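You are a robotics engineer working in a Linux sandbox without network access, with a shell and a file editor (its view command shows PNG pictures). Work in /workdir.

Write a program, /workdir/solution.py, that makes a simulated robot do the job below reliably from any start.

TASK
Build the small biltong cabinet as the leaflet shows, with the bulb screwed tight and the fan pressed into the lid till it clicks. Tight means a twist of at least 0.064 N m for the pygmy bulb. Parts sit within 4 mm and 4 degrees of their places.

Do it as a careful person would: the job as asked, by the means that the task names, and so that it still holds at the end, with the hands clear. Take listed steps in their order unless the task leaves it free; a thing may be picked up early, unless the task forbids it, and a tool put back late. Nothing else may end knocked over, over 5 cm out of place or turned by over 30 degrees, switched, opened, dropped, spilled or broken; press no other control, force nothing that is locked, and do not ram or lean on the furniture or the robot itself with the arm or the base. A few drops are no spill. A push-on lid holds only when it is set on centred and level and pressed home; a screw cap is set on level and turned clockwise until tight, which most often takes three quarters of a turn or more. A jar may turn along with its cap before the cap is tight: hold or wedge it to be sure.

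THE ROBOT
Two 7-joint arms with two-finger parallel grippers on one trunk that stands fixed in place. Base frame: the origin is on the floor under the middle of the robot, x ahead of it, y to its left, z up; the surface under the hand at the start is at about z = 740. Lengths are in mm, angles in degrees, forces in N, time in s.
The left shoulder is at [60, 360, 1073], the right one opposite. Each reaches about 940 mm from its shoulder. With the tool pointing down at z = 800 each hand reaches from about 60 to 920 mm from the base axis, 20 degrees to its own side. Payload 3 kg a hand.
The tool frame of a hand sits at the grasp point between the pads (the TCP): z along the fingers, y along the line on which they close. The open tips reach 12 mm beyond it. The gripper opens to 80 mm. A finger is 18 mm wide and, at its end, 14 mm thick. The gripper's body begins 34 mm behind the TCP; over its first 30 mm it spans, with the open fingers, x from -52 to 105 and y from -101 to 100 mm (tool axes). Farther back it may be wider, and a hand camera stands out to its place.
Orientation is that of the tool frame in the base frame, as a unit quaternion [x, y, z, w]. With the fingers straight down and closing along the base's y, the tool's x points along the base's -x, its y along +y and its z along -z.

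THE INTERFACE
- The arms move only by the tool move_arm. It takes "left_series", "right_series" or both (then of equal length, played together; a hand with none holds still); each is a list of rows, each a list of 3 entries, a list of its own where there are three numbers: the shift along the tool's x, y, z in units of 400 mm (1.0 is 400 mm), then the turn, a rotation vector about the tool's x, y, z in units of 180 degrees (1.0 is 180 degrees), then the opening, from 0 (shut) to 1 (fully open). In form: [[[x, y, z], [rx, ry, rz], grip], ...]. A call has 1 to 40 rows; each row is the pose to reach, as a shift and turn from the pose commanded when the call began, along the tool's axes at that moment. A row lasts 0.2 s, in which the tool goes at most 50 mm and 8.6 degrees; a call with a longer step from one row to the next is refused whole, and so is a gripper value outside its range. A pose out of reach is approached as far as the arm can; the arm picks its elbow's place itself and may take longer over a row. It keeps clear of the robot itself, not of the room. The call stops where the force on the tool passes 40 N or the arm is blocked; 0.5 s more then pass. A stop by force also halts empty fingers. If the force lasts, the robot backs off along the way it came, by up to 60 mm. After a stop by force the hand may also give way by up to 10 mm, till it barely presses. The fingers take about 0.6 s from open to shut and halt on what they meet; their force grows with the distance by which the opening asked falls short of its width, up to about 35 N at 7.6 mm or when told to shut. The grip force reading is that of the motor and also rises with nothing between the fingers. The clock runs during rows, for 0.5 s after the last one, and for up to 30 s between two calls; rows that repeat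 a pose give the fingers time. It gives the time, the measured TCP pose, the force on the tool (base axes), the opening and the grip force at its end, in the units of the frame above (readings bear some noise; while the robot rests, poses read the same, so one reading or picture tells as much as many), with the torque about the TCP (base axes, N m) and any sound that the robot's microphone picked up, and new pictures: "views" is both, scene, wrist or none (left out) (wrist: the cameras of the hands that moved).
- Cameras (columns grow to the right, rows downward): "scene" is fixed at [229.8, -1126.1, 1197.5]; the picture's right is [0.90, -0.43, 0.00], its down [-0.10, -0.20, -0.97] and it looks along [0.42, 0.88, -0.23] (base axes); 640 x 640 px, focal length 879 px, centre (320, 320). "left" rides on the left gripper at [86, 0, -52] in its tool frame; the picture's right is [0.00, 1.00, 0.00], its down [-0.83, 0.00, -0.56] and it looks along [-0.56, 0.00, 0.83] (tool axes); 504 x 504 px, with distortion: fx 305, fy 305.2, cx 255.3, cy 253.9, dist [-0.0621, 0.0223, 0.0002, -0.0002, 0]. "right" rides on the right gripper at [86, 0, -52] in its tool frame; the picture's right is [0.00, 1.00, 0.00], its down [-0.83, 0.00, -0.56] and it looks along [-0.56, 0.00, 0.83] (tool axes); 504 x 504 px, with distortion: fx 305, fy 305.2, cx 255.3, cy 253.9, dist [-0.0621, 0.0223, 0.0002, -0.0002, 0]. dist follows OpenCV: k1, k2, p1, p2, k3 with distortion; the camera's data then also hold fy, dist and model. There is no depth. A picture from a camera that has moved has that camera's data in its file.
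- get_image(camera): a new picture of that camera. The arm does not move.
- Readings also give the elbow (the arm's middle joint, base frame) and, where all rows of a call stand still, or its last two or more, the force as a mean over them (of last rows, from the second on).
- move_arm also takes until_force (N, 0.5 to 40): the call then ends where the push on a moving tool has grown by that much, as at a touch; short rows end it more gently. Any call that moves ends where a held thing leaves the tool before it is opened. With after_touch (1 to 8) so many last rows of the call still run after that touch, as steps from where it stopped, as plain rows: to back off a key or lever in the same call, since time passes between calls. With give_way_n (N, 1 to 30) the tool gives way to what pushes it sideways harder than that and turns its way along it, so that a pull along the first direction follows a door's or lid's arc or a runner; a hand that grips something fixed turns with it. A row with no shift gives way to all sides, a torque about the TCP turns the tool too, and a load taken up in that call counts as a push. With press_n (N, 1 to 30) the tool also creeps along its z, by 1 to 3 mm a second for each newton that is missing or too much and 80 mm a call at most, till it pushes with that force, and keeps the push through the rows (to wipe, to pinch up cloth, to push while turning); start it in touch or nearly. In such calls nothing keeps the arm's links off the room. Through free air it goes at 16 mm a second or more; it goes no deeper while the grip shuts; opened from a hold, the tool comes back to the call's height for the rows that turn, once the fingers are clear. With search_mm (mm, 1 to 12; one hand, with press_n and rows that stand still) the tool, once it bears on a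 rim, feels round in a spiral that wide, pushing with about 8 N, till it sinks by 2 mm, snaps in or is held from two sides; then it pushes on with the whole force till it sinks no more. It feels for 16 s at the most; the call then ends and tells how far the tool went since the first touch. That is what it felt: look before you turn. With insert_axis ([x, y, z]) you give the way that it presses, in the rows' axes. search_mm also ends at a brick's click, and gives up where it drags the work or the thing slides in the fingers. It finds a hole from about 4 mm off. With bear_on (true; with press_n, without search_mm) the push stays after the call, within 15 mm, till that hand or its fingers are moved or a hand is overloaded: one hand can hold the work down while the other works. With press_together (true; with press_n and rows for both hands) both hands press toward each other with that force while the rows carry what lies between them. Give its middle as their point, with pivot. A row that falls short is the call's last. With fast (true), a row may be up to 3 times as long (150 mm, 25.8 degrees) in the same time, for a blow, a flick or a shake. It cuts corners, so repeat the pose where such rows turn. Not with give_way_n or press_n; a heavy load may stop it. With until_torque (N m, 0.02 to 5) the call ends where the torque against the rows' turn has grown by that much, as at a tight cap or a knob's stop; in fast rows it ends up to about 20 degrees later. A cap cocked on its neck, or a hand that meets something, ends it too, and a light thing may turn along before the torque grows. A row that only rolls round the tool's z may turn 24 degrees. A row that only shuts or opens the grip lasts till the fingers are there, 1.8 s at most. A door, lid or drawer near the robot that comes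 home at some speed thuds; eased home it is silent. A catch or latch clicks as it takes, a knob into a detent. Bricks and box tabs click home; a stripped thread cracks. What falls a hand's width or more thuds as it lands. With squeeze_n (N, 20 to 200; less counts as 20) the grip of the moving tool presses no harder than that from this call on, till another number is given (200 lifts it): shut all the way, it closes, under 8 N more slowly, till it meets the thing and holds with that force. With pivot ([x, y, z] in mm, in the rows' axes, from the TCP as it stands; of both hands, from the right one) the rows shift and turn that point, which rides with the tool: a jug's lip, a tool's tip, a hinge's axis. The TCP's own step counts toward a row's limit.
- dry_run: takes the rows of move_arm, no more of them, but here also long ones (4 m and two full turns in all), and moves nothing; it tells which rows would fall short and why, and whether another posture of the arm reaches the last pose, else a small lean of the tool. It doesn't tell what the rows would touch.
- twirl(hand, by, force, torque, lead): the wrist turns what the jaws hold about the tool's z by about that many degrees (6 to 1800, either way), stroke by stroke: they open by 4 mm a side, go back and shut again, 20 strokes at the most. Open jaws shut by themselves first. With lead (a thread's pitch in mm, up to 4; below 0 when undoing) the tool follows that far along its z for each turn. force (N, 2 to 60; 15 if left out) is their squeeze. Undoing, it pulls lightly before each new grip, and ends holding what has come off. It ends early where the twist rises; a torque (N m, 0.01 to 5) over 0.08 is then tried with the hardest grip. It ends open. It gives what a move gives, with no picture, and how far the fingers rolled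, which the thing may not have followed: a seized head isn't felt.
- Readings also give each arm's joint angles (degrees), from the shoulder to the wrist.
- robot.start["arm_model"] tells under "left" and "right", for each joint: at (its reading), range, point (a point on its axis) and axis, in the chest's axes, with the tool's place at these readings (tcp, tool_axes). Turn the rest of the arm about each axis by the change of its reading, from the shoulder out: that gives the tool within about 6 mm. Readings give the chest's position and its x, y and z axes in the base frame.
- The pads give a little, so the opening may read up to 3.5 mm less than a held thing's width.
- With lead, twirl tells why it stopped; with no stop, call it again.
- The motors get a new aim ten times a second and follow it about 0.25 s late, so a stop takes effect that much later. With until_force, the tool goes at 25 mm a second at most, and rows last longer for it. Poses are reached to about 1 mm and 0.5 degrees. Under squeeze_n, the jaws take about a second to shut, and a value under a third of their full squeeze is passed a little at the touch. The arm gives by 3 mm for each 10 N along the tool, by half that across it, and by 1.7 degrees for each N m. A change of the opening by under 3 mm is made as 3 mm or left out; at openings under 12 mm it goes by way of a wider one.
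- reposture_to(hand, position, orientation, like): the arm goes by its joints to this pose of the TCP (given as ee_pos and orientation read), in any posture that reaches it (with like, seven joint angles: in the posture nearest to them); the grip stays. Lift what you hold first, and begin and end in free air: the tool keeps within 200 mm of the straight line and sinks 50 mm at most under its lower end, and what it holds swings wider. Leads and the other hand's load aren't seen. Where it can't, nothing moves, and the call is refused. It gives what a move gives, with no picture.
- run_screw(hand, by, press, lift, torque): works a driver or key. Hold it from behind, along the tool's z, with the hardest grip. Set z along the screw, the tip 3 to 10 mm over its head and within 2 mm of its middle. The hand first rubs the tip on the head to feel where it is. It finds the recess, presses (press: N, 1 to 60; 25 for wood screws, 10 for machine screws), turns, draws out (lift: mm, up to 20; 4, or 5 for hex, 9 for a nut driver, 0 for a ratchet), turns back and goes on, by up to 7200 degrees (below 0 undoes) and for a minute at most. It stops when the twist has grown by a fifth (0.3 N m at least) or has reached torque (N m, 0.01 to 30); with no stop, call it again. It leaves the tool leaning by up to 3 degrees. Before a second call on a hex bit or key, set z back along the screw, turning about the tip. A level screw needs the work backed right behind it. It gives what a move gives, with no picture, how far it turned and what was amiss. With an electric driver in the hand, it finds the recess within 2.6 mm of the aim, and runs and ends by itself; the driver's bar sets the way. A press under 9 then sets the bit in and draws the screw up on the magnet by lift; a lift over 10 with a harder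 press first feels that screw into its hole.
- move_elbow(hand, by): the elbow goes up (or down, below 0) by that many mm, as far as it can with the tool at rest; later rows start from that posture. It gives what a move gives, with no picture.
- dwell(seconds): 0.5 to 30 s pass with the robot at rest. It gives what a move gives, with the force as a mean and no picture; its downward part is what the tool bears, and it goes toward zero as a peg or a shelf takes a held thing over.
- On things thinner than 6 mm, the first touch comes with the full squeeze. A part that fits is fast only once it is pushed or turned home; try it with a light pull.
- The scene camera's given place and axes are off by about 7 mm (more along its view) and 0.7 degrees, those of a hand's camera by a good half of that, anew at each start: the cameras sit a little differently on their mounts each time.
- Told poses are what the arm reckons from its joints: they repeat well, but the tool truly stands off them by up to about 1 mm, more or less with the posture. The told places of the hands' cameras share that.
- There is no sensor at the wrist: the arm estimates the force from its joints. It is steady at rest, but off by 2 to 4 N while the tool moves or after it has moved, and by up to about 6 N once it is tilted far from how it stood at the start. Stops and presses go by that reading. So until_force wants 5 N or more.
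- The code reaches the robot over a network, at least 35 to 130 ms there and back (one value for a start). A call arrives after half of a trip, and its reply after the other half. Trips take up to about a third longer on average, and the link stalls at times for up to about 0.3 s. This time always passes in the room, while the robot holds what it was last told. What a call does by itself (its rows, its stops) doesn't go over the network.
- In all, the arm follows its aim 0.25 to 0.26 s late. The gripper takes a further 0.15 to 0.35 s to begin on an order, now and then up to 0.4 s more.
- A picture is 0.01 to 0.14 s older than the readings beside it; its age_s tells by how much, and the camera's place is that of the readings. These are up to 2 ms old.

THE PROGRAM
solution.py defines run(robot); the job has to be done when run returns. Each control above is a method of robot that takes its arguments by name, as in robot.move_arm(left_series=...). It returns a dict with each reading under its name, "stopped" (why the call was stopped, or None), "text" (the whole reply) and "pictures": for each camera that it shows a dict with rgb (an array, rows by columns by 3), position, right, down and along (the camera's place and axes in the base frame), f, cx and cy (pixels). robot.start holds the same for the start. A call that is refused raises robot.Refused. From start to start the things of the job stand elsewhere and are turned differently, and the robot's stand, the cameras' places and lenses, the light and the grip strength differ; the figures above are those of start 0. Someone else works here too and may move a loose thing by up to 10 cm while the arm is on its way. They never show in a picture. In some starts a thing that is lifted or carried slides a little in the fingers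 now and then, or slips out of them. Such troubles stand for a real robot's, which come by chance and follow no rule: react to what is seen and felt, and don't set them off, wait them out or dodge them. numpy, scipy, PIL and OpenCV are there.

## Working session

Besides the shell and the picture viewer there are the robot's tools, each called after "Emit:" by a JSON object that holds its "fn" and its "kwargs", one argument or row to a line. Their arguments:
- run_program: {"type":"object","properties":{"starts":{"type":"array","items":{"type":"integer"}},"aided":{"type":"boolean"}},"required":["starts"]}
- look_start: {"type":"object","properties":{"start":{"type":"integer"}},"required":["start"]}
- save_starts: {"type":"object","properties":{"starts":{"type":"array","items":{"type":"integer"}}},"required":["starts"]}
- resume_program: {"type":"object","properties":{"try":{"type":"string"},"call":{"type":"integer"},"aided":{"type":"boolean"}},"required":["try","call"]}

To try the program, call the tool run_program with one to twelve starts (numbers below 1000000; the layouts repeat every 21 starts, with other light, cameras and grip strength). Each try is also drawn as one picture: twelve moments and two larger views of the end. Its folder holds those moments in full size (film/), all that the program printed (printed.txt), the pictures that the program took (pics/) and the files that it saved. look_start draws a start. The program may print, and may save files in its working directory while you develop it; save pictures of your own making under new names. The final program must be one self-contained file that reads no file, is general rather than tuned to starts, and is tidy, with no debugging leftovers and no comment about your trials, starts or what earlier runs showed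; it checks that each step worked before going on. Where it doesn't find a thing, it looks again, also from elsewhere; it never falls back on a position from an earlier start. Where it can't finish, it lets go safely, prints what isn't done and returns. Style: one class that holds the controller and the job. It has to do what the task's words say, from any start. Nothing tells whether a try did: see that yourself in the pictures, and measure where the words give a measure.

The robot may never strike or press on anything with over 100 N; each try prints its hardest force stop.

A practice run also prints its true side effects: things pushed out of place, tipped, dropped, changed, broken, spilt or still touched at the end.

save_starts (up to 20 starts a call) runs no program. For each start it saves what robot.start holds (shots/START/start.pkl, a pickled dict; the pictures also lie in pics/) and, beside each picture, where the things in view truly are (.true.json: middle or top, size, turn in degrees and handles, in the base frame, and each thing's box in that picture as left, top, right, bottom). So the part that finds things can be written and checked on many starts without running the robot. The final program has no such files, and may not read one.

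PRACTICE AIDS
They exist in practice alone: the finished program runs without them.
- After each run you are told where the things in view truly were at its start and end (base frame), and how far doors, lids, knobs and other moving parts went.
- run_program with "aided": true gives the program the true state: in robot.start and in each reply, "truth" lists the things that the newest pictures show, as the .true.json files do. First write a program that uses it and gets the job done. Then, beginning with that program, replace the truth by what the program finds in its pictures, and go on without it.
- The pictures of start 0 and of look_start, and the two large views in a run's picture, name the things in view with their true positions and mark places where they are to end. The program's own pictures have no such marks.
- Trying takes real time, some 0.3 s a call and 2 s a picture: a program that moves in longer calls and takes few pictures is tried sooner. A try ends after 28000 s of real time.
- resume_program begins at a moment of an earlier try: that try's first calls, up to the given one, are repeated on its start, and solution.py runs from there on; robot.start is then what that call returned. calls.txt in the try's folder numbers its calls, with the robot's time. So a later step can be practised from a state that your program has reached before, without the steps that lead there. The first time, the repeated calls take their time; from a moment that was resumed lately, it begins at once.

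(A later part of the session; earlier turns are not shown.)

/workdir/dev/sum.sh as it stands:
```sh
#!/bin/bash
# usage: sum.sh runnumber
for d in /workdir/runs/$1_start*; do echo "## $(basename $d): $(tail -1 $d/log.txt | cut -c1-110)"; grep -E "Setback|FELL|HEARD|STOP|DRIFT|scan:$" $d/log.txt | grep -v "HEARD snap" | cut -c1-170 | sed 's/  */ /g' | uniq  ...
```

View /workdir/start0/pics/000_scene.png

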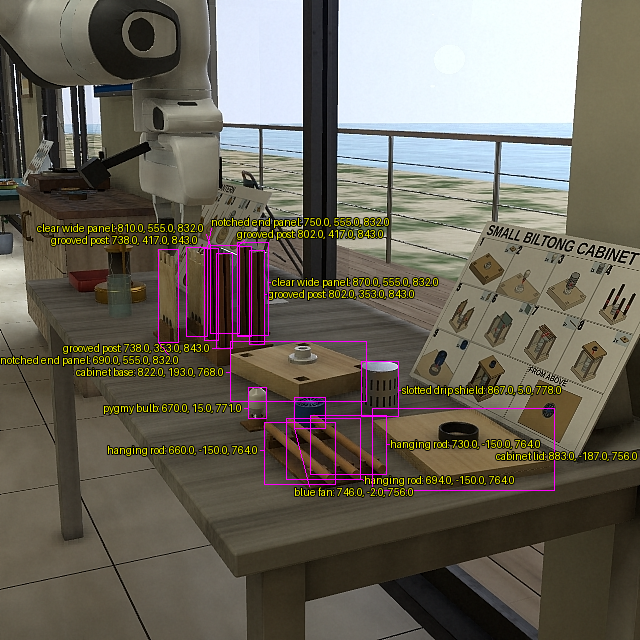

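Emit:
{"fn": "run_program", "kwargs": {
  "starts": [21,22,25,28,29,30,31,33,36,38,40,27],
  "aided": true
}}

```text
start 21: the program ran to its end; ended at 974 s after 490 calls; force stops 0; side effects: none; picture: runs/029_start21/film.png
truly, at the start (base frame, mm): cabinet base middle [822.0, 193.0, 768.0], turned -79.0 degrees; grooved post middle [738.0, 417.0, 843.0], turned -90.0 degrees; grooved post middle [738.0, 353.0, 843.0], turned -90.0 degrees; grooved post middle [802.0, 417.0, 843.0], turned -90.0 degrees; grooved post middle [802.0, 353.0, 843.0], turned -90.0 degrees; clear wide panel middle [810.0, 555.0, 832.0], turned -90.0 degrees; notched end panel middle [690.0, 555.0, 832.0], turned -90.0 degrees; clear wide panel middle [870.0, 555.0, 832.0], turned -90.0 degrees; notched end panel middle [750.0, 555.0, 832.0], turned -90.0 degrees; hanging rod middle [660.0, -150.0, 764.0], turned -90.0 degrees; hanging rod middle [694.0, -150.0, 764.0], turned -90.0 degrees; hanging rod middle [730.0, -150.0, 764.0], turned -90.0 degrees; slotted drip shield middle [867.0, 5.0, 778.0], turned -105.0 degrees; cabinet lid middle [883.0, -187.0, 756.0], turned -95.0 degrees; pygmy bulb middle [670.0, 15.0, 771.0], turned -90.0 degrees; blue fan middle [746.0, -2.0, 756.0], turned -81.0 degrees
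truly, at the end (base frame, mm): cabinet base middle [598.0, 160.0, 768.0], turned -91.0 degrees; grooved post middle [660.0, 244.0, 848.0], turned -91.0 degrees; grooved post middle [657.0, 74.0, 848.0], turned -91.0 degrees; grooved post middle [540.0, 246.0, 848.0], turned -91.0 degrees; grooved post middle [537.0, 76.0, 847.0], turned -91.0 degrees; clear wide panel middle [538.0, 162.0, 859.0], turned 89.0 degrees; notched end panel middle [596.0, 75.0, 859.0], turned 179.0 degrees; clear wide panel middle [658.0, 160.0, 859.0], turned 89.0 degrees; notched end panel middle [599.0, 246.0, 859.0], turned 179.0 degrees; hanging rod middle [629.0, 158.0, 928.0], turned -91.0 degrees; hanging rod middle [598.0, 159.0, 928.0], turned -91.0 degrees; hanging rod middle [566.0, 159.0, 928.0], turned -91.0 degrees; slotted drip shield middle [597.0, 160.0, 813.0], turned -85.0 degrees; cabinet lid middle [596.0, 162.0, 953.0], turned -91.0 degrees; blue fan middle [596.0, 162.0, 970.0], turned -73.0 degrees
The cabinet is built.

start 22: the program ran to its end; ended at 852 s after 394 calls; force stops 0; side effects: none; picture: runs/029_start22/film.png
truly, at the start (base frame, mm): cabinet base middle [742.0, 207.0, 768.0], turned -97.0 degrees; grooved post middle [738.0, 417.0, 843.0], turned -90.0 degrees; grooved post middle [738.0, 353.0, 843.0], turned -90.0 degrees; grooved post middle [802.0, 417.0, 843.0], turned -90.0 degrees; grooved post middle [802.0, 353.0, 843.0], turned -90.0 degrees; clear wide panel middle [810.0, 555.0, 832.0], turned -90.0 degrees; notched end panel middle [690.0, 555.0, 832.0], turned -90.0 degrees; clear wide panel middle [870.0, 555.0, 832.0], turned -90.0 degrees; notched end panel middle [750.0, 555.0, 832.0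], turned -90.0 degrees; hanging rod middle [660.0, -150.0, 764.0], turned -90.0 degrees; hanging rod middle [694.0, -150.0, 764.0], turned -90.0 degrees; hanging rod middle [730.0, -150.0, 764.0], turned -90.0 degrees; slotted drip shield middle [891.0, 120.0, 778.0], turned -118.0 degrees; cabinet lid middle [848.0, -145.0, 756.0], turned -94.0 degrees; pygmy bulb middle [670.0, 15.0, 771.0], turned -90.0 degrees; blue fan middle [746.0, 22.0, 756.0], turned -65.0 degrees
truly, at the end (base frame, mm): cabinet base middle [598.0, 162.0, 768.0], turned -90.0 degrees; grooved post middle [658.0, 247.0, 847.0], turned -89.0 degrees; grooved post middle [658.0, 77.0, 847.0], turned -91.0 degrees; grooved post middle [537.0, 248.0, 847.0], turned -90.0 degrees; grooved post middle [538.0, 78.0, 847.0], turned -89.0 degrees; clear wide panel middle [537.0, 164.0, 859.0], turned 90.0 degrees; notched end panel middle [598.0, 78.0, 859.0], turned 180.0 degrees; clear wide panel middle [870.0, 555.0, 832.0], turned -90.0 degrees; notched end panel middle [597.0, 247.0, 859.0], turned 180.0 degrees; hanging rod middle [660.0, -150.0, 764.0], turned -90.0 degrees; hanging rod middle [694.0, -150.0, 764.0], turned -90.0 degrees; hanging rod middle [730.0, -150.0, 764.0], turned -90.0 degrees; cabinet lid middle [848.0, -145.0, 756.0], turned -94.0 degrees; blue fan middle [560.0, -150.0, 756.0], turned -74.0 degrees; clear lamp glass middle [650.0, 810.0, 785.0], turned -90.0 degrees
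Stopped, as the hand doesn't get there. Not done: clear panel, rod, rod, rod, lid, fan.

start 25: the program ran to its end; ended at 1210 s after 662 calls; force stops 0; side effects: none; picture: runs/029_start25/film.png
truly, at the start (base frame, mm): cabinet base middle [764.0, 183.0, 768.0], turned -87.0 degrees; grooved post middle [738.0, 417.0, 843.0], turned -90.0 degrees; grooved post middle [738.0, 353.0, 843.0], turned -90.0 degrees; grooved post middle [802.0, 417.0, 843.0], turned -90.0 degrees; grooved post middle [802.0, 353.0, 843.0], turned -90.0 degrees; clear wide panel middle [810.0, 555.0, 832.0], turned -90.0 degrees; notched end panel middle [690.0, 555.0, 832.0], turned -90.0 degrees; clear wide panel middle [870.0, 555.0, 832.0], turned -90.0 degrees; notched end panel middle [750.0, 555.0, 832.0], turned -90.0 degrees; hanging rod middle [660.0, -150.0, 764.0], turned -90.0 degrees; hanging rod middle [694.0, -150.0, 764.0], turned -90.0 degrees; hanging rod middle [730.0, -150.0, 764.0], turned -90.0 degrees; slotted drip shield middle [885.0, 15.0, 778.0], turned -86.0 degrees; cabinet lid middle [856.0, -172.0, 756.0], turned -87.0 degrees; pygmy bulb middle [670.0, 15.0, 771.0], turned -90.0 degrees; blue fan middle [737.0, 28.0, 756.0], turned -88.0 degrees
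truly, at the end (base frame, mm): cabinet base middle [597.0, 164.0, 768.0], turned -90.0 degrees; grooved post middle [738.0, 417.0, 843.0], turned -90.0 degrees; grooved post middle [738.0, 353.0, 843.0], turned -90.0 degrees; grooved post middle [802.0, 417.0, 843.0], turned -90.0 degrees; grooved post middle [802.0, 353.0, 843.0], turned -90.0 degrees; clear wide panel middle [810.0, 555.0, 832.0], turned -90.0 degrees; notched end panel middle [690.0, 555.0, 832.0], turned -90.0 degrees; clear wide panel middle [870.0, 555.0, 832.0], turned -90.0 degrees; notched end panel middle [750.0, 555.0, 832.0], turned -90.0 degrees; hanging rod middle [660.0, -150.0, 764.0], turned -90.0 degrees; hanging rod middle [694.0, -150.0, 764.0], turned -90.0 degrees; hanging rod middle [730.0, -150.0, 764.0], turned -90.0 degrees; slotted drip shield middle [882.0, 17.0, 778.0], turned -85.0 degrees; cabinet lid middle [856.0, -172.0, 756.0], turned -87.0 degrees; pygmy bulb middle [597.0, 164.0, 811.0], turned -106.0 degrees; blue fan middle [737.0, 28.0, 756.0], turned -88.0 degrees
Stopped, as the shield doesn't go in. Not done: shield, post, post, post, post, end panel, end panel, clear panel, clear panel, rod, rod, rod, lid, fan.

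start 28: the program ran to its end; ended at 1180 s after 603 calls; force stops 0; side effects: none; picture: runs/029_start28/film.png
truly, at the start (base frame, mm): cabinet base middle [812.0, 190.0, 768.0], turned -77.0 degrees; grooved post middle [738.0, 417.0, 843.0], turned -90.0 degrees; grooved post middle [738.0, 353.0, 843.0], turned -90.0 degrees; grooved post middle [802.0, 417.0, 843.0], turned -90.0 degrees; grooved post middle [802.0, 353.0, 843.0], turned -90.0 degrees; clear wide panel middle [810.0, 555.0, 832.0], turned -90.0 degrees; notched end panel middle [690.0, 555.0, 832.0], turned -90.0 degrees; clear wide panel middle [870.0, 555.0, 832.0], turned -90.0 degrees; notched end panel middle [750.0, 555.0, 832.0], turned -90.0 degrees; hanging rod middle [660.0, -150.0, 764.0], turned -90.0 degrees; hanging rod middle [694.0, -150.0, 764.0], turned -90.0 degrees; hanging rod middle [730.0, -150.0, 764.0], turned -90.0 degrees; slotted drip shield middle [860.0, -17.0, 778.0], turned -98.0 degrees; cabinet lid middle [876.0, -179.0, 756.0], turned -90.0 degrees; pygmy bulb middle [670.0, 15.0, 771.0], turned -90.0 degrees; blue fan middle [645.0, 109.0, 756.0], turned -68.0 degrees
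truly, at the end (base frame, mm): cabinet base middle [597.0, 158.0, 768.0], turned -96.0 degrees; grooved post middle [666.0, 237.0, 847.0], turned -96.0 degrees; grooved post middle [648.0, 68.0, 847.0], turned -96.0 degrees; grooved post middle [529.0, 80.0, 847.0], turned -96.0 degrees; grooved post middle [546.0, 249.0, 847.0], turned -96.0 degrees; clear wide panel middle [537.0, 165.0, 859.0], turned 84.0 degrees; notched end panel middle [588.0, 74.0, 859.0], turned 174.0 degrees; clear wide panel middle [657.0, 153.0, 859.0], turned 84.0 degrees; notched end panel middle [606.0, 243.0, 859.0], turned 174.0 degrees; hanging rod middle [627.0, 154.0, 928.0], turned -96.0 degrees; hanging rod middle [598.0, 159.0, 928.0], turned -96.0 degrees; hanging rod middle [567.0, 160.0, 928.0], turned -96.0 degrees; slotted drip shield middle [597.0, 159.0, 813.0], turned -74.0 degrees; cabinet lid middle [595.0, 159.0, 953.0], turned -96.0 degrees; blue fan middle [595.0, 159.0, 970.0], turned 26.0 degrees; clear lamp glass middle [650.0, 810.0, 785.0], turned -90.0 degrees
The cabinet is built.

start 29: the program ran to its end; ended at 987 s after 474 calls; force stops 0; side effects: none; picture: runs/029_start29/film.png
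truly, at the start (base frame, mm): cabinet base middle [768.0, 183.0, 768.0], turned -80.0 degrees; grooved post middle [738.0, 417.0, 843.0], turned -90.0 degrees; grooved post middle [738.0, 353.0, 843.0], turned -90.0 degrees; grooved post middle [802.0, 417.0, 843.0], turned -90.0 degrees; grooved post middle [802.0, 353.0, 843.0], turned -90.0 degrees; clear wide panel middle [810.0, 555.0, 832.0], turned -90.0 degrees; notched end panel middle [690.0, 555.0, 832.0], turned -90.0 degrees; clear wide panel middle [870.0, 555.0, 832.0], turned -90.0 degrees; notched end panel middle [750.0, 555.0, 832.0], turned -90.0 degrees; hanging rod middle [660.0, -150.0, 764.0], turned -90.0 degrees; hanging rod middle [694.0, -150.0, 764.0], turned -90.0 degrees; hanging rod middle [730.0, -150.0, 764.0], turned -90.0 degrees; slotted drip shield middle [868.0, 5.0, 778.0], turned -112.0 degrees; cabinet lid middle [860.0, -155.0, 756.0], turned -90.0 degrees; pygmy bulb middle [670.0, 15.0, 771.0], turned -90.0 degrees; blue fan middle [772.0, 9.0, 756.0], turned -83.0 degrees
truly, at the end (base frame, mm): cabinet base middle [598.0, 161.0, 768.0], turned -90.0 degrees; grooved post middle [659.0, 246.0, 848.0], turned -90.0 degrees; grooved post middle [658.0, 76.0, 848.0], turned -90.0 degrees; grooved post middle [539.0, 247.0, 847.0], turned -90.0 degrees; grooved post middle [538.0, 76.0, 848.0], turned -90.0 degrees; clear wide panel middle [538.0, 162.0, 859.0], turned 90.0 degrees; notched end panel middle [597.0, 76.0, 859.0], turned 180.0 degrees; clear wide panel middle [659.0, 162.0, 859.0], turned 90.0 degrees; notched end panel middle [598.0, 246.0, 859.0], turned -180.0 degrees; hanging rod middle [629.0, 161.0, 928.0], turned -90.0 degrees; hanging rod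 middle [598.0, 161.0, 928.0], turned -90.0 degrees; hanging rod middle [567.0, 161.0, 928.0], turned -90.0 degrees; slotted drip shield middle [599.0, 161.0, 813.0], turned -93.0 degrees; cabinet lid middle [597.0, 162.0, 953.0], turned -90.0 degrees; clear lamp glass middle [650.0, 810.0, 785.0], turned -90.0 degrees
The cabinet is built.

start 30: the program ran to its end; ended at 1226 s after 665 calls; force stops 0; side effects: none; picture: runs/029_start30/film.png
truly, at the start (base frame, mm): cabinet base middle [734.0, 173.0, 768.0], turned -93.0 degrees; grooved post middle [738.0, 417.0, 843.0], turned -90.0 degrees; grooved post middle [738.0, 353.0, 843.0], turned -90.0 degrees; grooved post middle [802.0, 417.0, 843.0], turned -90.0 degrees; grooved post middle [802.0, 353.0, 843.0], turned -90.0 degrees; clear wide panel middle [810.0, 555.0, 832.0], turned -90.0 degrees; notched end panel middle [690.0, 555.0, 832.0], turned -90.0 degrees; clear wide panel middle [870.0, 555.0, 832.0], turned -90.0 degrees; notched end panel middle [750.0, 555.0, 832.0], turned -90.0 degrees; hanging rod middle [660.0, -150.0, 764.0], turned -90.0 degrees; hanging rod middle [694.0, -150.0, 764.0], turned -90.0 degrees; hanging rod middle [730.0, -150.0, 764.0], turned -90.0 degrees; slotted drip shield middle [885.0, -17.0, 778.0], turned -73.0 degrees; cabinet lid middle [867.0, -204.0, 756.0], turned -89.0 degrees; pygmy bulb middle [670.0, 15.0, 771.0], turned -90.0 degrees; blue fan middle [790.0, 21.0, 756.0], turned -83.0 degrees
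truly, at the end (base frame, mm): cabinet base middle [597.0, 163.0, 768.0], turned -90.0 degrees; grooved post middle [657.0, 248.0, 847.0], turned -90.0 degrees; grooved post middle [657.0, 78.0, 847.0], turned -91.0 degrees; grooved post middle [537.0, 78.0, 847.0], turned -90.0 degrees; grooved post middle [537.0, 248.0, 847.0], turned -90.0 degrees; clear wide panel middle [808.0, 545.0, 832.0], turned -90.0 degrees; notched end panel middle [596.0, 79.0, 859.0], turned 180.0 degrees; clear wide panel middle [870.0, 555.0, 832.0], turned -90.0 degrees; notched end panel middle [597.0, 248.0, 859.0], turned 180.0 degrees; hanging rod middle [660.0, -150.0, 764.0], turned -90.0 degrees; hanging rod middle [694.0, -150.0, 764.0], turned -90.0 degrees; hanging rod middle [730.0, -150.0, 764.0], turned -90.0 degrees; cabinet lid middle [867.0, -204.0, 756.0], turned -89.0 degrees; blue fan middle [560.0, -150.0, 756.0], turned 107.0 degrees; clear lamp glass middle [650.0, 810.0, 785.0], turned -90.0 degrees
Stopped, as something is in the way of the clear panel. Not done: clear panel, clear panel, rod, rod, rod, lid, fan.

start 31: the program ran to its end; ended at 491 s after 245 calls; force stops 0; side effects: bb bulb broken; picture: runs/029_start31/film.png
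truly, at the start (base frame, mm): cabinet base middle [807.0, 194.0, 768.0], turned -67.0 degrees; grooved post middle [738.0, 417.0, 843.0], turned -90.0 degrees; grooved post middle [738.0, 353.0, 843.0], turned -90.0 degrees; grooved post middle [802.0, 417.0, 843.0], turned -90.0 degrees; grooved post middle [802.0, 353.0, 843.0], turned -90.0 degrees; clear wide panel middle [810.0, 555.0, 832.0], turned -90.0 degrees; notched end panel middle [690.0, 555.0, 832.0], turned -90.0 degrees; clear wide panel middle [870.0, 555.0, 832.0], turned -90.0 degrees; notched end panel middle [750.0, 555.0, 832.0], turned -90.0 degrees; hanging rod middle [660.0, -150.0, 764.0], turned -90.0 degrees; hanging rod middle [694.0, -150.0, 764.0], turned -90.0 degrees; hanging rod middle [730.0, -150.0, 764.0], turned -90.0 degrees; slotted drip shield middle [882.0, 6.0, 778.0], turned -118.0 degrees; cabinet lid middle [852.0, -184.0, 756.0], turned -95.0 degrees; pygmy bulb middle [670.0, 15.0, 771.0], turned -90.0 degrees; blue fan middle [782.0, -12.0, 756.0], turned -105.0 degrees
truly, at the end (base frame, mm): cabinet base middle [686.0, 172.0, 768.0], turned -86.0 degrees; grooved post middle [738.0, 417.0, 843.0], turned -90.0 degrees; grooved post middle [738.0, 353.0, 843.0], turned -90.0 degrees; grooved post middle [802.0, 417.0, 843.0], turned -90.0 degrees; grooved post middle [802.0, 353.0, 843.0], turned -90.0 degrees; clear wide panel middle [810.0, 555.0, 832.0], turned -90.0 degrees; notched end panel middle [690.0, 555.0, 832.0], turned -90.0 degrees; clear wide panel middle [870.0, 555.0, 832.0], turned -90.0 degrees; notched end panel middle [750.0, 555.0, 832.0], turned -90.0 degrees; hanging rod middle [660.0, -150.0, 764.0], turned -90.0 degrees; hanging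 rod middle [694.0, -150.0, 764.0], turned -90.0 degrees; hanging rod middle [730.0, -150.0, 764.0], turned -90.0 degrees; slotted drip shield middle [882.0, 6.0, 778.0], turned -118.0 degrees; cabinet lid middle [852.0, -184.0, 756.0], turned -95.0 degrees; pygmy bulb middle [-2140.0, 9231.0, -59982.0], turned 34.0 degrees; blue fan middle [782.0, -12.0, 756.0], turned -105.0 degrees
Stopped, as the bulb is askew in the fingers. Not done: bulb, shield, post, post, post, post, end panel, end panel, clear panel, clear panel, rod, rod, rod, lid, fan.

start 33: the program ran to its end; ended at 293 s after 142 calls; force stops 0; side effects: none; picture: runs/029_start33/film.png
truly, at the start (base frame, mm): cabinet base middle [745.0, 184.0, 768.0], turned -89.0 degrees; grooved post middle [738.0, 417.0, 843.0], turned -90.0 degrees; grooved post middle [738.0, 353.0, 843.0], turned -90.0 degrees; grooved post middle [802.0, 417.0, 843.0], turned -90.0 degrees; grooved post middle [802.0, 353.0, 843.0], turned -90.0 degrees; clear wide panel middle [810.0, 555.0, 832.0], turned -90.0 degrees; notched end panel middle [690.0, 555.0, 832.0], turned -90.0 degrees; clear wide panel middle [870.0, 555.0, 832.0], turned -90.0 degrees; notched end panel middle [750.0, 555.0, 832.0], turned -90.0 degrees; hanging rod middle [660.0, -150.0, 764.0], turned -90.0 degrees; hanging rod middle [694.0, -150.0, 764.0], turned -90.0 degrees; hanging rod middle [730.0, -150.0, 764.0], turned -90.0 degrees; slotted drip shield middle [908.0, 104.0, 778.0], turned -97.0 degrees; cabinet lid middle [859.0, -187.0, 756.0], turned -85.0 degrees; pygmy bulb middle [670.0, 15.0, 771.0], turned -90.0 degrees; blue fan middle [745.0, -5.0, 756.0], turned -94.0 degrees
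truly, at the end (base frame, mm): cabinet base middle [590.0, 173.0, 768.0], turned -91.0 degrees; grooved post middle [738.0, 417.0, 843.0], turned -90.0 degrees; grooved post middle [738.0, 353.0, 843.0], turned -90.0 degrees; grooved post middle [802.0, 417.0, 843.0], turned -90.0 degrees; grooved post middle [802.0, 353.0, 843.0], turned -90.0 degrees; clear wide panel middle [810.0, 555.0, 832.0], turned -90.0 degrees; notched end panel middle [690.0, 555.0, 832.0], turned -90.0 degrees; clear wide panel middle [870.0, 555.0, 832.0], turned -90.0 degrees; notched end panel middle [750.0, 555.0, 832.0], turned -90.0 degrees; hanging rod middle [660.0, -150.0, 764.0], turned -90.0 degrees; hanging rod middle [694.0, -150.0, 764.0], turned -90.0 degrees; hanging rod middle [730.0, -150.0, 764.0], turned -90.0 degrees; slotted drip shield middle [908.0, 104.0, 778.0], turned -97.0 degrees; cabinet lid middle [859.0, -187.0, 756.0], turned -85.0 degrees; pygmy bulb middle [700.0, 343.0, 753.0], turned 158.0 degrees; blue fan middle [745.0, -5.0, 756.0], turned -94.0 degrees
Stopped, as the bulb can't be reached. Not done: bulb, shield, post, post, post, post, end panel, end panel, clear panel, clear panel, rod, rod, rod, lid, fan.

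start 36: the program ran to its end; ended at 1037 s after 517 calls; force stops 0; side effects: none; picture: runs/029_start36/film.png
truly, at the start (base frame, mm): cabinet base middle [796.0, 172.0, 768.0], turned -89.0 degrees; grooved post middle [738.0, 417.0, 843.0], turned -90.0 degrees; grooved post middle [738.0, 353.0, 843.0], turned -90.0 degrees; grooved post middle [802.0, 417.0, 843.0], turned -90.0 degrees; grooved post middle [802.0, 353.0, 843.0], turned -90.0 degrees; clear wide panel middle [810.0, 555.0, 832.0], turned -90.0 degrees; notched end panel middle [690.0, 555.0, 832.0], turned -90.0 degrees; clear wide panel middle [870.0, 555.0, 832.0], turned -90.0 degrees; notched end panel middle [750.0, 555.0, 832.0], turned -90.0 degrees; hanging rod middle [660.0, -150.0, 764.0], turned -90.0 degrees; hanging rod middle [694.0, -150.0, 764.0], turned -90.0 degrees; hanging rod middle [730.0, -150.0, 764.0], turned -90.0 degrees; slotted drip shield middle [834.0, 13.0, 778.0], turned -101.0 degrees; cabinet lid middle [849.0, -161.0, 756.0], turned -89.0 degrees; pygmy bulb middle [670.0, 15.0, 771.0], turned -90.0 degrees; blue fan middle [654.0, 108.0, 756.0], turned -70.0 degrees
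truly, at the end (base frame, mm): cabinet base middle [599.0, 161.0, 768.0], turned -90.0 degrees; grooved post middle [659.0, 245.0, 847.0], turned -90.0 degrees; grooved post middle [658.0, 75.0, 847.0], turned -91.0 degrees; grooved post middle [539.0, 246.0, 847.0], turned -90.0 degrees; grooved post middle [538.0, 76.0, 847.0], turned -90.0 degrees; clear wide panel middle [538.0, 161.0, 859.0], turned 90.0 degrees; notched end panel middle [598.0, 76.0, 859.0], turned 180.0 degrees; clear wide panel middle [658.0, 161.0, 859.0], turned 90.0 degrees; notched end panel middle [598.0, 246.0, 859.0], turned 180.0 degrees; hanging rod middle [629.0, 160.0, 928.0], turned -90.0 degrees; hanging rod middle [599.0, 161.0, 928.0], turned -90.0 degrees; hanging rod middle [567.0, 160.0, 928.0], turned -90.0 degrees; slotted drip shield middle [599.0, 161.0, 813.0], turned -91.0 degrees; cabinet lid middle [598.0, 161.0, 953.0], turned -91.0 degrees; blue fan middle [598.0, 161.0, 970.0], turned 30.0 degrees; clear lamp glass middle [650.0, 810.0, 785.0], turned -90.0 degrees
The cabinet is built.

start 38: the program ran to its end; ended at 2167 s after 1094 calls; force stops 1, the hardest at 57 N; side effects: none; picture: runs/029_start38/film.png
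truly, at the start (base frame, mm): cabinet base middle [804.0, 187.0, 768.0], turned -106.0 degrees; grooved post middle [738.0, 417.0, 843.0], turned -90.0 degrees; grooved post middle [738.0, 353.0, 843.0], turned -90.0 degrees; grooved post middle [802.0, 417.0, 843.0], turned -90.0 degrees; grooved post middle [802.0, 353.0, 843.0], turned -90.0 degrees; clear wide panel middle [810.0, 555.0, 832.0], turned -90.0 degrees; notched end panel middle [690.0, 555.0, 832.0], turned -90.0 degrees; clear wide panel middle [870.0, 555.0, 832.0], turned -90.0 degrees; notched end panel middle [750.0, 555.0, 832.0], turned -90.0 degrees; hanging rod middle [660.0, -150.0, 764.0], turned -90.0 degrees; hanging rod middle [694.0, -150.0, 764.0], turned -90.0 degrees; hanging rod middle [730.0, -150.0, 764.0], turned -90.0 degrees; slotted drip shield middle [877.0, -25.0, 778.0], turned -94.0 degrees; cabinet lid middle [853.0, -198.0, 756.0], turned -96.0 degrees; pygmy bulb middle [670.0, 15.0, 771.0], turned -90.0 degrees; blue fan middle [753.0, 11.0, 756.0], turned -120.0 degrees
truly, at the end (base frame, mm): cabinet base middle [601.0, 160.0, 768.0], turned -89.0 degrees; grooved post middle [660.0, 246.0, 847.0], turned -90.0 degrees; grooved post middle [661.0, 76.0, 847.0], turned -90.0 degrees; grooved post middle [540.0, 245.0, 847.0], turned -89.0 degrees; grooved post middle [542.0, 75.0, 847.0], turned -90.0 degrees; clear wide panel middle [541.0, 159.0, 859.0], turned 91.0 degrees; notched end panel middle [601.0, 76.0, 859.0], turned -179.0 degrees; clear wide panel middle [638.0, 462.0, 763.0], turned -75.0 degrees; notched end panel middle [599.0, 246.0, 859.0], turned -180.0 degrees; hanging rod middle [660.0, -150.0, 764.0], turned -90.0 degrees; hanging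 rod middle [694.0, -150.0, 764.0], turned -90.0 degrees; hanging rod middle [730.0, -150.0, 764.0], turned -90.0 degrees; cabinet lid middle [853.0, -198.0, 756.0], turned -96.0 degrees; blue fan middle [560.0, -150.0, 756.0], turned -130.0 degrees; clear lamp glass middle [650.0, 810.0, 785.0], turned -90.0 degrees
Stopped, as the clear panel can't be taken. Not done: clear panel, rod, rod, rod, lid, fan.

start 40: the program ran to its end; ended at 1066 s after 482 calls; force stops 0; side effects: none; picture: runs/029_start40/film.png
truly, at the start (base frame, mm): cabinet base middle [773.0, 202.0, 768.0], turned -99.0 degrees; grooved post middle [738.0, 417.0, 843.0], turned -90.0 degrees; grooved post middle [738.0, 353.0, 843.0], turned -90.0 degrees; grooved post middle [802.0, 417.0, 843.0], turned -90.0 degrees; grooved post middle [802.0, 353.0, 843.0], turned -90.0 degrees; clear wide panel middle [810.0, 555.0, 832.0], turned -90.0 degrees; notched end panel middle [690.0, 555.0, 832.0], turned -90.0 degrees; clear wide panel middle [870.0, 555.0, 832.0], turned -90.0 degrees; notched end panel middle [750.0, 555.0, 832.0], turned -90.0 degrees; hanging rod middle [660.0, -150.0, 764.0], turned -90.0 degrees; hanging rod middle [694.0, -150.0, 764.0], turned -90.0 degrees; hanging rod middle [730.0, -150.0, 764.0], turned -90.0 degrees; slotted drip shield middle [867.0, 39.0, 778.0], turned -94.0 degrees; cabinet lid middle [843.0, -142.0, 756.0], turned -91.0 degrees; pygmy bulb middle [670.0, 15.0, 771.0], turned -90.0 degrees; blue fan middle [735.0, 11.0, 756.0], turned -111.0 degrees
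truly, at the end (base frame, mm): cabinet base middle [597.0, 161.0, 768.0], turned -90.0 degrees; grooved post middle [657.0, 246.0, 847.0], turned -90.0 degrees; grooved post middle [657.0, 76.0, 847.0], turned -90.0 degrees; grooved post middle [537.0, 246.0, 847.0], turned -91.0 degrees; grooved post middle [537.0, 76.0, 847.0], turned -90.0 degrees; clear wide panel middle [537.0, 162.0, 859.0], turned 90.0 degrees; notched end panel middle [596.0, 75.0, 859.0], turned 180.0 degrees; clear wide panel middle [657.0, 161.0, 859.0], turned 90.0 degrees; notched end panel middle [597.0, 246.0, 859.0], turned 180.0 degrees; hanging rod middle [627.0, 161.0, 928.0], turned -90.0 degrees; hanging rod middle [597.0, 161.0, 928.0], turned -91.0 degrees; hanging rod middle [566.0, 159.0, 928.0], turned -91.0 degrees; slotted drip shield middle [598.0, 160.0, 813.0], turned -94.0 degrees; cabinet lid middle [596.0, 160.0, 953.0], turned -90.0 degrees; blue fan middle [596.0, 160.0, 970.0], turned -72.0 degrees; clear lamp glass middle [650.0, 810.0, 785.0], turned -90.0 degrees
The cabinet is built.

start 27: the program did not end by itself; ended at 24 s after 17 calls; force stops 0; side effects: none; picture: runs/029_start27/film.png
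truly, at the start (base frame, mm): cabinet base middle [794.0, 180.0, 768.0], turned -97.0 degrees; grooved post middle [738.0, 417.0, 843.0], turned -90.0 degrees; grooved post middle [738.0, 353.0, 843.0], turned -90.0 degrees; grooved post middle [802.0, 417.0, 843.0], turned -90.0 degrees; grooved post middle [802.0, 353.0, 843.0], turned -90.0 degrees; clear wide panel middle [810.0, 555.0, 832.0], turned -90.0 degrees; notched end panel middle [690.0, 555.0, 832.0], turned -90.0 degrees; clear wide panel middle [870.0, 555.0, 832.0], turned -90.0 degrees; notched end panel middle [750.0, 555.0, 832.0], turned -90.0 degrees; hanging rod middle [660.0, -150.0, 764.0], turned -90.0 degrees; hanging rod middle [694.0, -150.0, 764.0], turned -90.0 degrees; hanging rod middle [730.0, -150.0, 764.0], turned -90.0 degrees; slotted drip shield middle [873.0, -29.0, 778.0], turned -75.0 degrees; cabinet lid middle [856.0, -198.0, 756.0], turned -92.0 degrees; pygmy bulb middle [670.0, 15.0, 771.0], turned -90.0 degrees; blue fan middle [789.0, -23.0, 756.0], turned -102.0 degrees
truly, at the end (base frame, mm): cabinet base middle [794.0, 180.0, 768.0], turned -97.0 degrees; grooved post middle [738.0, 417.0, 843.0], turned -90.0 degrees; grooved post middle [738.0, 353.0, 843.0], turned -90.0 degrees; grooved post middle [802.0, 417.0, 843.0], turned -90.0 degrees; grooved post middle [802.0, 353.0, 843.0], turned -90.0 degrees; clear wide panel middle [810.0, 555.0, 832.0], turned -90.0 degrees; notched end panel middle [690.0, 555.0, 832.0], turned -90.0 degrees; clear wide panel middle [870.0, 555.0, 832.0], turned -90.0 degrees; notched end panel middle [750.0, 555.0, 832.0], turned -90.0 degrees; hanging rod middle [660.0, -150.0, 764.0], turned -90.0 degrees; hanging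 rod middle [694.0, -150.0, 764.0], turned -90.0 degrees; hanging rod middle [730.0, -150.0, 764.0], turned -90.0 degrees; slotted drip shield middle [873.0, -29.0, 778.0], turned -75.0 degrees; cabinet lid middle [856.0, -198.0, 756.0], turned -92.0 degrees; pygmy bulb middle [670.0, 15.0, 771.0], turned -90.0 degrees; blue fan middle [789.0, -23.0, 756.0], turned -102.0 degrees
```

```bash
cd /workdir; dev/sum.sh 029 14; cat runs/029_start27/printed.txt | tail -5; cat runs/029_start27/calls.txt | tail -4 | cut -c1-200; ls runs/029_start27
```

```text
## 029_start21: The cabinet is built.
## 029_start22: Setback: the hand doesn't get there.
Setback: the hand doesn't get there.
## 029_start25:    [657] t=1196 jaws 80 -> 80.0 [881.9  16.  802.3]
Setback: the shield doesn't go in.
## 029_start27:    pads q0.92 [2.2 0.4 3.7]
## 029_start28: The cabinet is built.
Setback: the lid doesn't go in.
## 029_start29: The cabinet is built.
## 029_start30:    [661] t=1217 jaws 28 -> 28.0 [810.2 499.1 893.2]
Setback: the clear panel doesn't go in.
 [412] t=825 DRIFT clear panel [-5.8 0.3 -4.1] tilt 6 at [809.0, 538.0, 857.0] tcp [809.3 499.2 923.8] w 4.0
 [415] t=831 DRIFT clear panel [-4.8 0.2 -5.7] tilt 0 at [810.0, 544.0, 832.0] tcp [810.5 498.8 893.8] w 4.0
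Setback: the clear panel doesn't go in.
 [529] t=1011 DRIFT clear panel [-4.8 -0.1 -4. ] tilt 4 at [809.0, 534.0, 863.0] tcp [809.9 493.6 928. ] w 4.0
 [532] t=1014 DRIFT clear panel [-6.4 0.3 -6.9] tilt 5 at [809.0, 534.0, 864.0] tcp [809.9 494.3 928.8] w 4.0
 [533] t=1016 DRIFT clear panel [-4.9 -0.3 -4.5] tilt 1 at [810.0, 539.0, 858.0] tcp [810.7 493.5 919.9] w 4.0
Setback: something is in the way of the clear panel.
Setback: the clear panel doesn't go in.
 [650] t=1201 DRIFT clear panel [-3. -0.4 -1.5] tilt 4 at [809.0, 536.0, 863.0] tcp [809.7 495.1 928. ] w 4.0
 [652] t=1202 DRIFT clear panel [-8.5 0.5 -9.2] tilt 3 at [809.0, 535.0, 862.0] tcp [810.2 493.6 925.8] w 4.0
 [653] t=1204 DRIFT clear panel [-3. 0. -3.6] tilt 0 at [809.0, 539.0, 858.0] tcp [810.4 493.9 919.3] w 4.0
Setback: something is in the way of the clear panel.
## 029_start31:    [241] t=482 jaws 48 -> 47.8 [686.9 172.8 797.8]
 [95] t=208 HEARD crash
 [95] t=208 STOP the grip shut on nothing [596.0, 157.4, 832.9] 0.0 
 [96] t=211 STOP the jaws are shut, and hold nothing [596.0, 157.3, 832.9] 0.0 
 [97] t=213 STOP the jaws are shut, and hold nothing [596.0, 157.4, 832.9] 0.0 
 [98] t=215 STOP the jaws are shut, and hold nothing [596.0, 157.4, 832.9] 0.0 
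 [99] t=217 STOP the jaws are shut, and hold nothing [596.0, 157.3, 832.9] 0.0 
 [100] t=219 STOP the jaws are shut, and hold nothing [596.0, 157.4, 832.9] 0.0 
Setback: the bulb is not where it was put.
 [146] t=313 DRIFT bulb [ 694.9 -333.7 45.8] tilt 50 at [-2140.0, 9231.0, -59982.0] tcp [681.5 174.5 836.3] w 26.7
 [147] t=314 DRIFT bulb [117.8 110.8 -6.8] tilt 50 at [-2140.0, 9231.0, -59982.0] tcp [681.2 175.5 848.4] w 26.7
 [148] t=316 DRIFT bulb [ 3498.7 -1464.1 31.9] tilt 50 at [-2140.0, 9231.0, -59982.0] tcp [608.3 163.6 848.1] w 26.7
 [149] t=317 DRIFT bulb [463.1 136.9 -66.3] tilt 50 at [-2140.0, 9231.0, -59982.0] tcp [609.3 163.8 836.7] w 26.7
 [150] t=319 DRIFT bulb [ 510. -242.5 -15.4] tilt 50 at [-2140.0, 9231.0, -59982.0] tcp [596.5 162.1 836.2] w 26.7
 [151] t=320 DRIFT bulb [-119.6 21.3 108.2] tilt 50 at [-2140.0, 9231.0, -59982.0] tcp [596.8 161.7 936. ] w 26.7
## 029_start33: Stopped, as the bulb can't be reached. Not done: bulb, shield, post, post, post, post, end panel, end panel, c
 [83] t=163 DRIFT bulb [ 1.8 -1.7 3.9] tilt 10 at [601.0, 156.0, 820.0] tcp [600.6 158.1 838.4] w 26.9
 [98] t=205 STOP the grip shut on nothing [590.6, 169.7, 840.4] 0.0 
 [99] t=208 STOP the jaws are shut, and hold nothing [590.6, 169.7, 840.4] 0.0 
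 [100] t=210 STOP the jaws are shut, and hold nothing [590.6, 169.7, 840.4] 0.0 
 [101] t=212 STOP the jaws are shut, and hold nothing [590.6, 169.7, 840.4] 0.0 
 [102] t=214 STOP the jaws are shut, and hold nothing [590.6, 169.7, 840.4] 0.0 
 [103] t=216 STOP the jaws are shut, and hold nothing [590.6, 169.7, 840.4] 0.0 
Setback: the bulb is not where it was put.
## 029_start36: The cabinet is built.
Setback: the rod is askew in the fingers.
## 029_start38: Stopped, as the clear panel can't be taken. Not done: clear panel, rod, rod, rod, lid, fan.
Setback: the clear panel doesn't go in.
Setback: something is in the way of the clear panel.
Setback: the clear panel doesn't go in.
 [548] t=1031 STOP stopped in row 4 (left hand): the held thing left the tool; the commanded pose is now the measured one [841.0, 500.8, 933.5] 0.0 
 FELL clear panel from [869.6 555. 748. ] bottom 812.0 [] scene
 FELL clear panel from [869.6 555. 748. ] bottom 812.0 [] left
Setback: the clear panel slipped out of the fingers.
Setback: the clear panel doesn't go in.
 [693] t=1275 DRIFT clear panel [-6. 0.1 -5.1] tilt 1 at [842.0, 516.0, 832.0] tcp [841.5 472.2 893. ] w 3.9
Setback: the clear panel doesn't go in.
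 [806] t=1449 DRIFT clear panel [-5.5 -0.4 -4.3] tilt 0 at [845.0, 512.0, 832.0] tcp [844.6 466.9 893.2] w 3.9
 v116 scan:
 [844] t=1540 STOP stopped in row 9 (left hand): the force on the tool passed its limit at 57 N (the readings are from after the stop); the [824.2, 497.3, 786.2] 44.2 
## 029_start40: The cabinet is built.
14 22.4 s move_arm
15 22.4 s get_image
16 24.4 s move_arm
17 24.4 s get_image
calls.txt
film
film.png
fits.pkl
log.txt
pics
printed.txt
solution.py
v001.pkl
v001.png
v002.pkl
v002.png
v003.pkl
v003.png
v004.pkl
v004.png
v005.pkl
v005.png
```

```bash
cd /workdir; for d in runs/029_start*; do echo $d $(stat -c '%y' $d/v001.png | cut -c12-19) $(stat -c '%y' $d/log.txt | cut -c12-19) $(grep '^==' $d/log.txt | head -1) '|' $(grep '^==' $d/log.txt | tail -1); done; cat runs/029_start27/printed.txt; cat runs/029_start27/log.txt
```

```text
runs/029_start21 03:19:29 03:51:58 == [18] t=27 real=1036 clear_site 40 | == [458] t=915 real=1896 install fan
runs/029_start22 03:19:10 03:49:14 == [16] t=26 real=1048 clear_site 40 | == [353] t=793 real=1780 install clear panel
runs/029_start25 03:19:12 03:58:22 == [18] t=26 real=1043 clear_site 40 | == [103] t=277 real=1269 install shield
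runs/029_start27 03:18:56 03:19:05 |
runs/029_start28 03:18:55 03:55:39 == [17] t=25 real=1003 clear_site 40 | == [571] t=1121 real=2145 install fan
runs/029_start29 03:19:11 03:52:22 == [17] t=28 real=1050 clear_site 40 | == [442] t=927 real=1926 install fan
runs/029_start30 03:18:57 03:57:35 == [17] t=26 real=1021 clear_site 40 | == [302] t=649 real=1638 install clear panel
runs/029_start31 03:19:27 03:43:44 == [17] t=26 real=1037 clear_site 40 | == [75] t=151 real=1126 install bulb
runs/029_start33 03:19:12 03:39:52 == [17] t=25 real=1039 clear_site 40 | == [73] t=142 real=1125 install bulb
runs/029_start36 03:18:58 03:52:29 == [17] t=27 real=1012 clear_site 40 | == [487] t=981 real=1949 install fan
runs/029_start38 03:19:29 04:12:23 == [18] t=28 real=1041 clear_site 40 | == [433] t=848 real=1835 install clear panel
runs/029_start40 03:19:27 03:54:24 == [17] t=27 real=1038 clear_site 40 | == [453] t=1006 real=2042 install fan
   pads q0.88 [-1.4 -1.9  0.6]
   pads q0.92 [2.2 0.4 3.7]
```

```bash
cd /workdir; tail -32 runs/029_start22/log.txt | cut -c1-200
```

```text
   v60 between_supports post top q0.59 at [657.1 247.5 749.5] d [-0.3  0.1 -0. ] [-0. -0.  0.] err [-0.9 -0.5  0. ] tilt 0 dyaw 0.1
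   v60 between_supports post top q0.63 at [537.4 247.4 749.5] d [-0.  0. -0.] [-0.  0.  0.] err [-0.6 -0.6  0. ] tilt 0 dyaw 0.1
   lined up in 2 [0.31, 0.08, 177.21] [0.2, -0.2, 0.03]
   sink to 164.0 F7: 164.5 False [-0.2 -0.6] [-0.3, 0.3, 0.6]
   v61 see_load end panel q 0.61 0.58 0.58 0.58 d [-0.7 -0.1  0.2] [-0.   0.2 -0. ] err [ 0.1 -0.5 -0.9] tilt 0 dyaw 0.1
   sink to -9.0 F8: -0.0 True [-0.2 -1.1] [-0.6, -0.2, 1.4]
   [325] t=736 jaws 28 -> 28.1 [580.8 245.9 920.5]
   v62 examine end panel q0.44 at [597.7 247.1 774.2] d [ 0.4 -0.3 -0.4] [ 0.1 -0.2 -0. ] err [ 0.4 -0.  -0.8] tilt 0 dyaw 0.1
== [328] t=739 real=1720 install clear panel
   grasp clear panel left [810.7 508.9 893.5   0.   -0.   89.8] cost 25 over -34
   v63 see_loose clear panel q0.33 at [809.7 567.9 748. ] d [-1.2 14.   0. ] [ 0.  -0.   0.2] err [-0.3 12.9  0. ] tilt 0 dyaw -0.1
   [335] t=754 jaws 0 -> 4.0 [809.4 523.1 893. ]
   v64 see_load clear panel q 0.43 0.52 0.51 0.52 d [-12.1   0.   -1. ] [0.  0.2 0. ] err [-0.2 -1.5 -1.2] tilt 0 dyaw -0.0
   v64 see_cabinet frame q0.51 at [597.3 162.5 739.6] d [-0.1  0.1  0. ] [0.  0.  0.1] 
   v64 between_supports post top q0.55 at [537.1 247.3 749.5] d [ 0. -0. -0.] [0. 0. 0.] err [-0.9  0.3  0. ] tilt 0 dyaw 0.2
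   v64 between_supports post top q0.40 at [537.5  77.2 749.5] d [-0.1 -0.1  0. ] [0. 0. 0.] err [-0.5 -0.8  0. ] tilt 0 dyaw 0.2
   lined up in 3 [-0.02, 0.14, 178.25] [-0.07, -0.03, -0.11]
   sink to 164.0 F7: 164.1 False [ 0.1 -0. ] [-0.1, -0.2, -0.8]
   v65 see_load clear panel q 0.48 0.47 0.47 0.48 d [-0.8 -0.   0.4] [-0.  -0.2 -0. ] err [ 0.1 -1.1 -1.1] tilt 0 dyaw -0.0
   sink to -9.0 F8: -0.5 True [-0.7 -0.4] [0.3, 0.2, 0.0]
   [350] t=789 jaws 28 -> 28.1 [537.6 195.2 920.1]
   v66 examine clear panel q0.61 at [537.1 162.8 774.7] d [-0.5 -0.2  0.1] [ 0.1 -0.1 -0.2] err [-0.  -1.1 -0.3] tilt 0 dyaw -0.0
== [353] t=793 real=1780 install clear panel
   grasp clear panel left [870.8 508.6 893.5  -0.   -7.   89.8] cost 40 over 0
   v67 see_loose clear panel q0.43 at [869.8 554.7 748. ] d [-1.2  1.1  0. ] [ 0.  -0.   0.3] err [-0.2 -0.3  0. ] tilt 0 dyaw 0.1
Setback: the hand doesn't get there.
Setback: the hand doesn't get there.
Setback: the hand doesn't get there.
Setback: the hand doesn't get there.
Setback: the hand doesn't get there.
Stopped, as the hand doesn't get there. Not done: clear panel, rod, rod, rod, lid, fan.
Setback: the hand doesn't get there.
```

```bash
cd /workdir; free -m; nproc; cat /sys/fs/cgroup/memory.max /sys/fs/cgroup/memory.events 2>/dev/null; dmesg 2>/dev/null | tail -3; for d in runs/026_start1[3-6]; do grep '^==' $d/log.txt | head -1; done; sed -n 353,375p runs/029_start22/calls.txt | cut -c1-220; ls runs/029_start22/pics | head -3
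```

```text
               total        used        free      shared  buff/cache   available
Mem:            3987         385        3311          13         520        3601
Swap:              0           0           0
2
== [17] t=25 real=519 clear_site 40
== [17] t=25 real=536 clear_site 40
== [18] t=30 real=550 clear_site 40
== [17] t=26 real=538 clear_site 40
353 792.9 s get_image
354 797.3 s move_arm
355 799.8 s move_arm
356 801.2 s move_arm
357 802.7 s move_arm
358 804.0 s move_arm
359 805.3 s move_arm
360 806.6 s move_arm
361 806.8 s get_image
362 808.3 s move_arm
363 809.7 s move_arm
364 811.2 s move_arm
365 813.8 s move_arm
366 816.1 s move_arm
367 817.8 s move_arm
368 819.0 s move_arm
369 820.3 s move_arm
370 822.1 s move_arm
371 823.5 s move_arm
372 824.9 s move_arm
373 826.2 s move_arm
374 827.4 s move_arm
375 828.7 s move_arm
000_left.json
000_left.png
000_right.json
```

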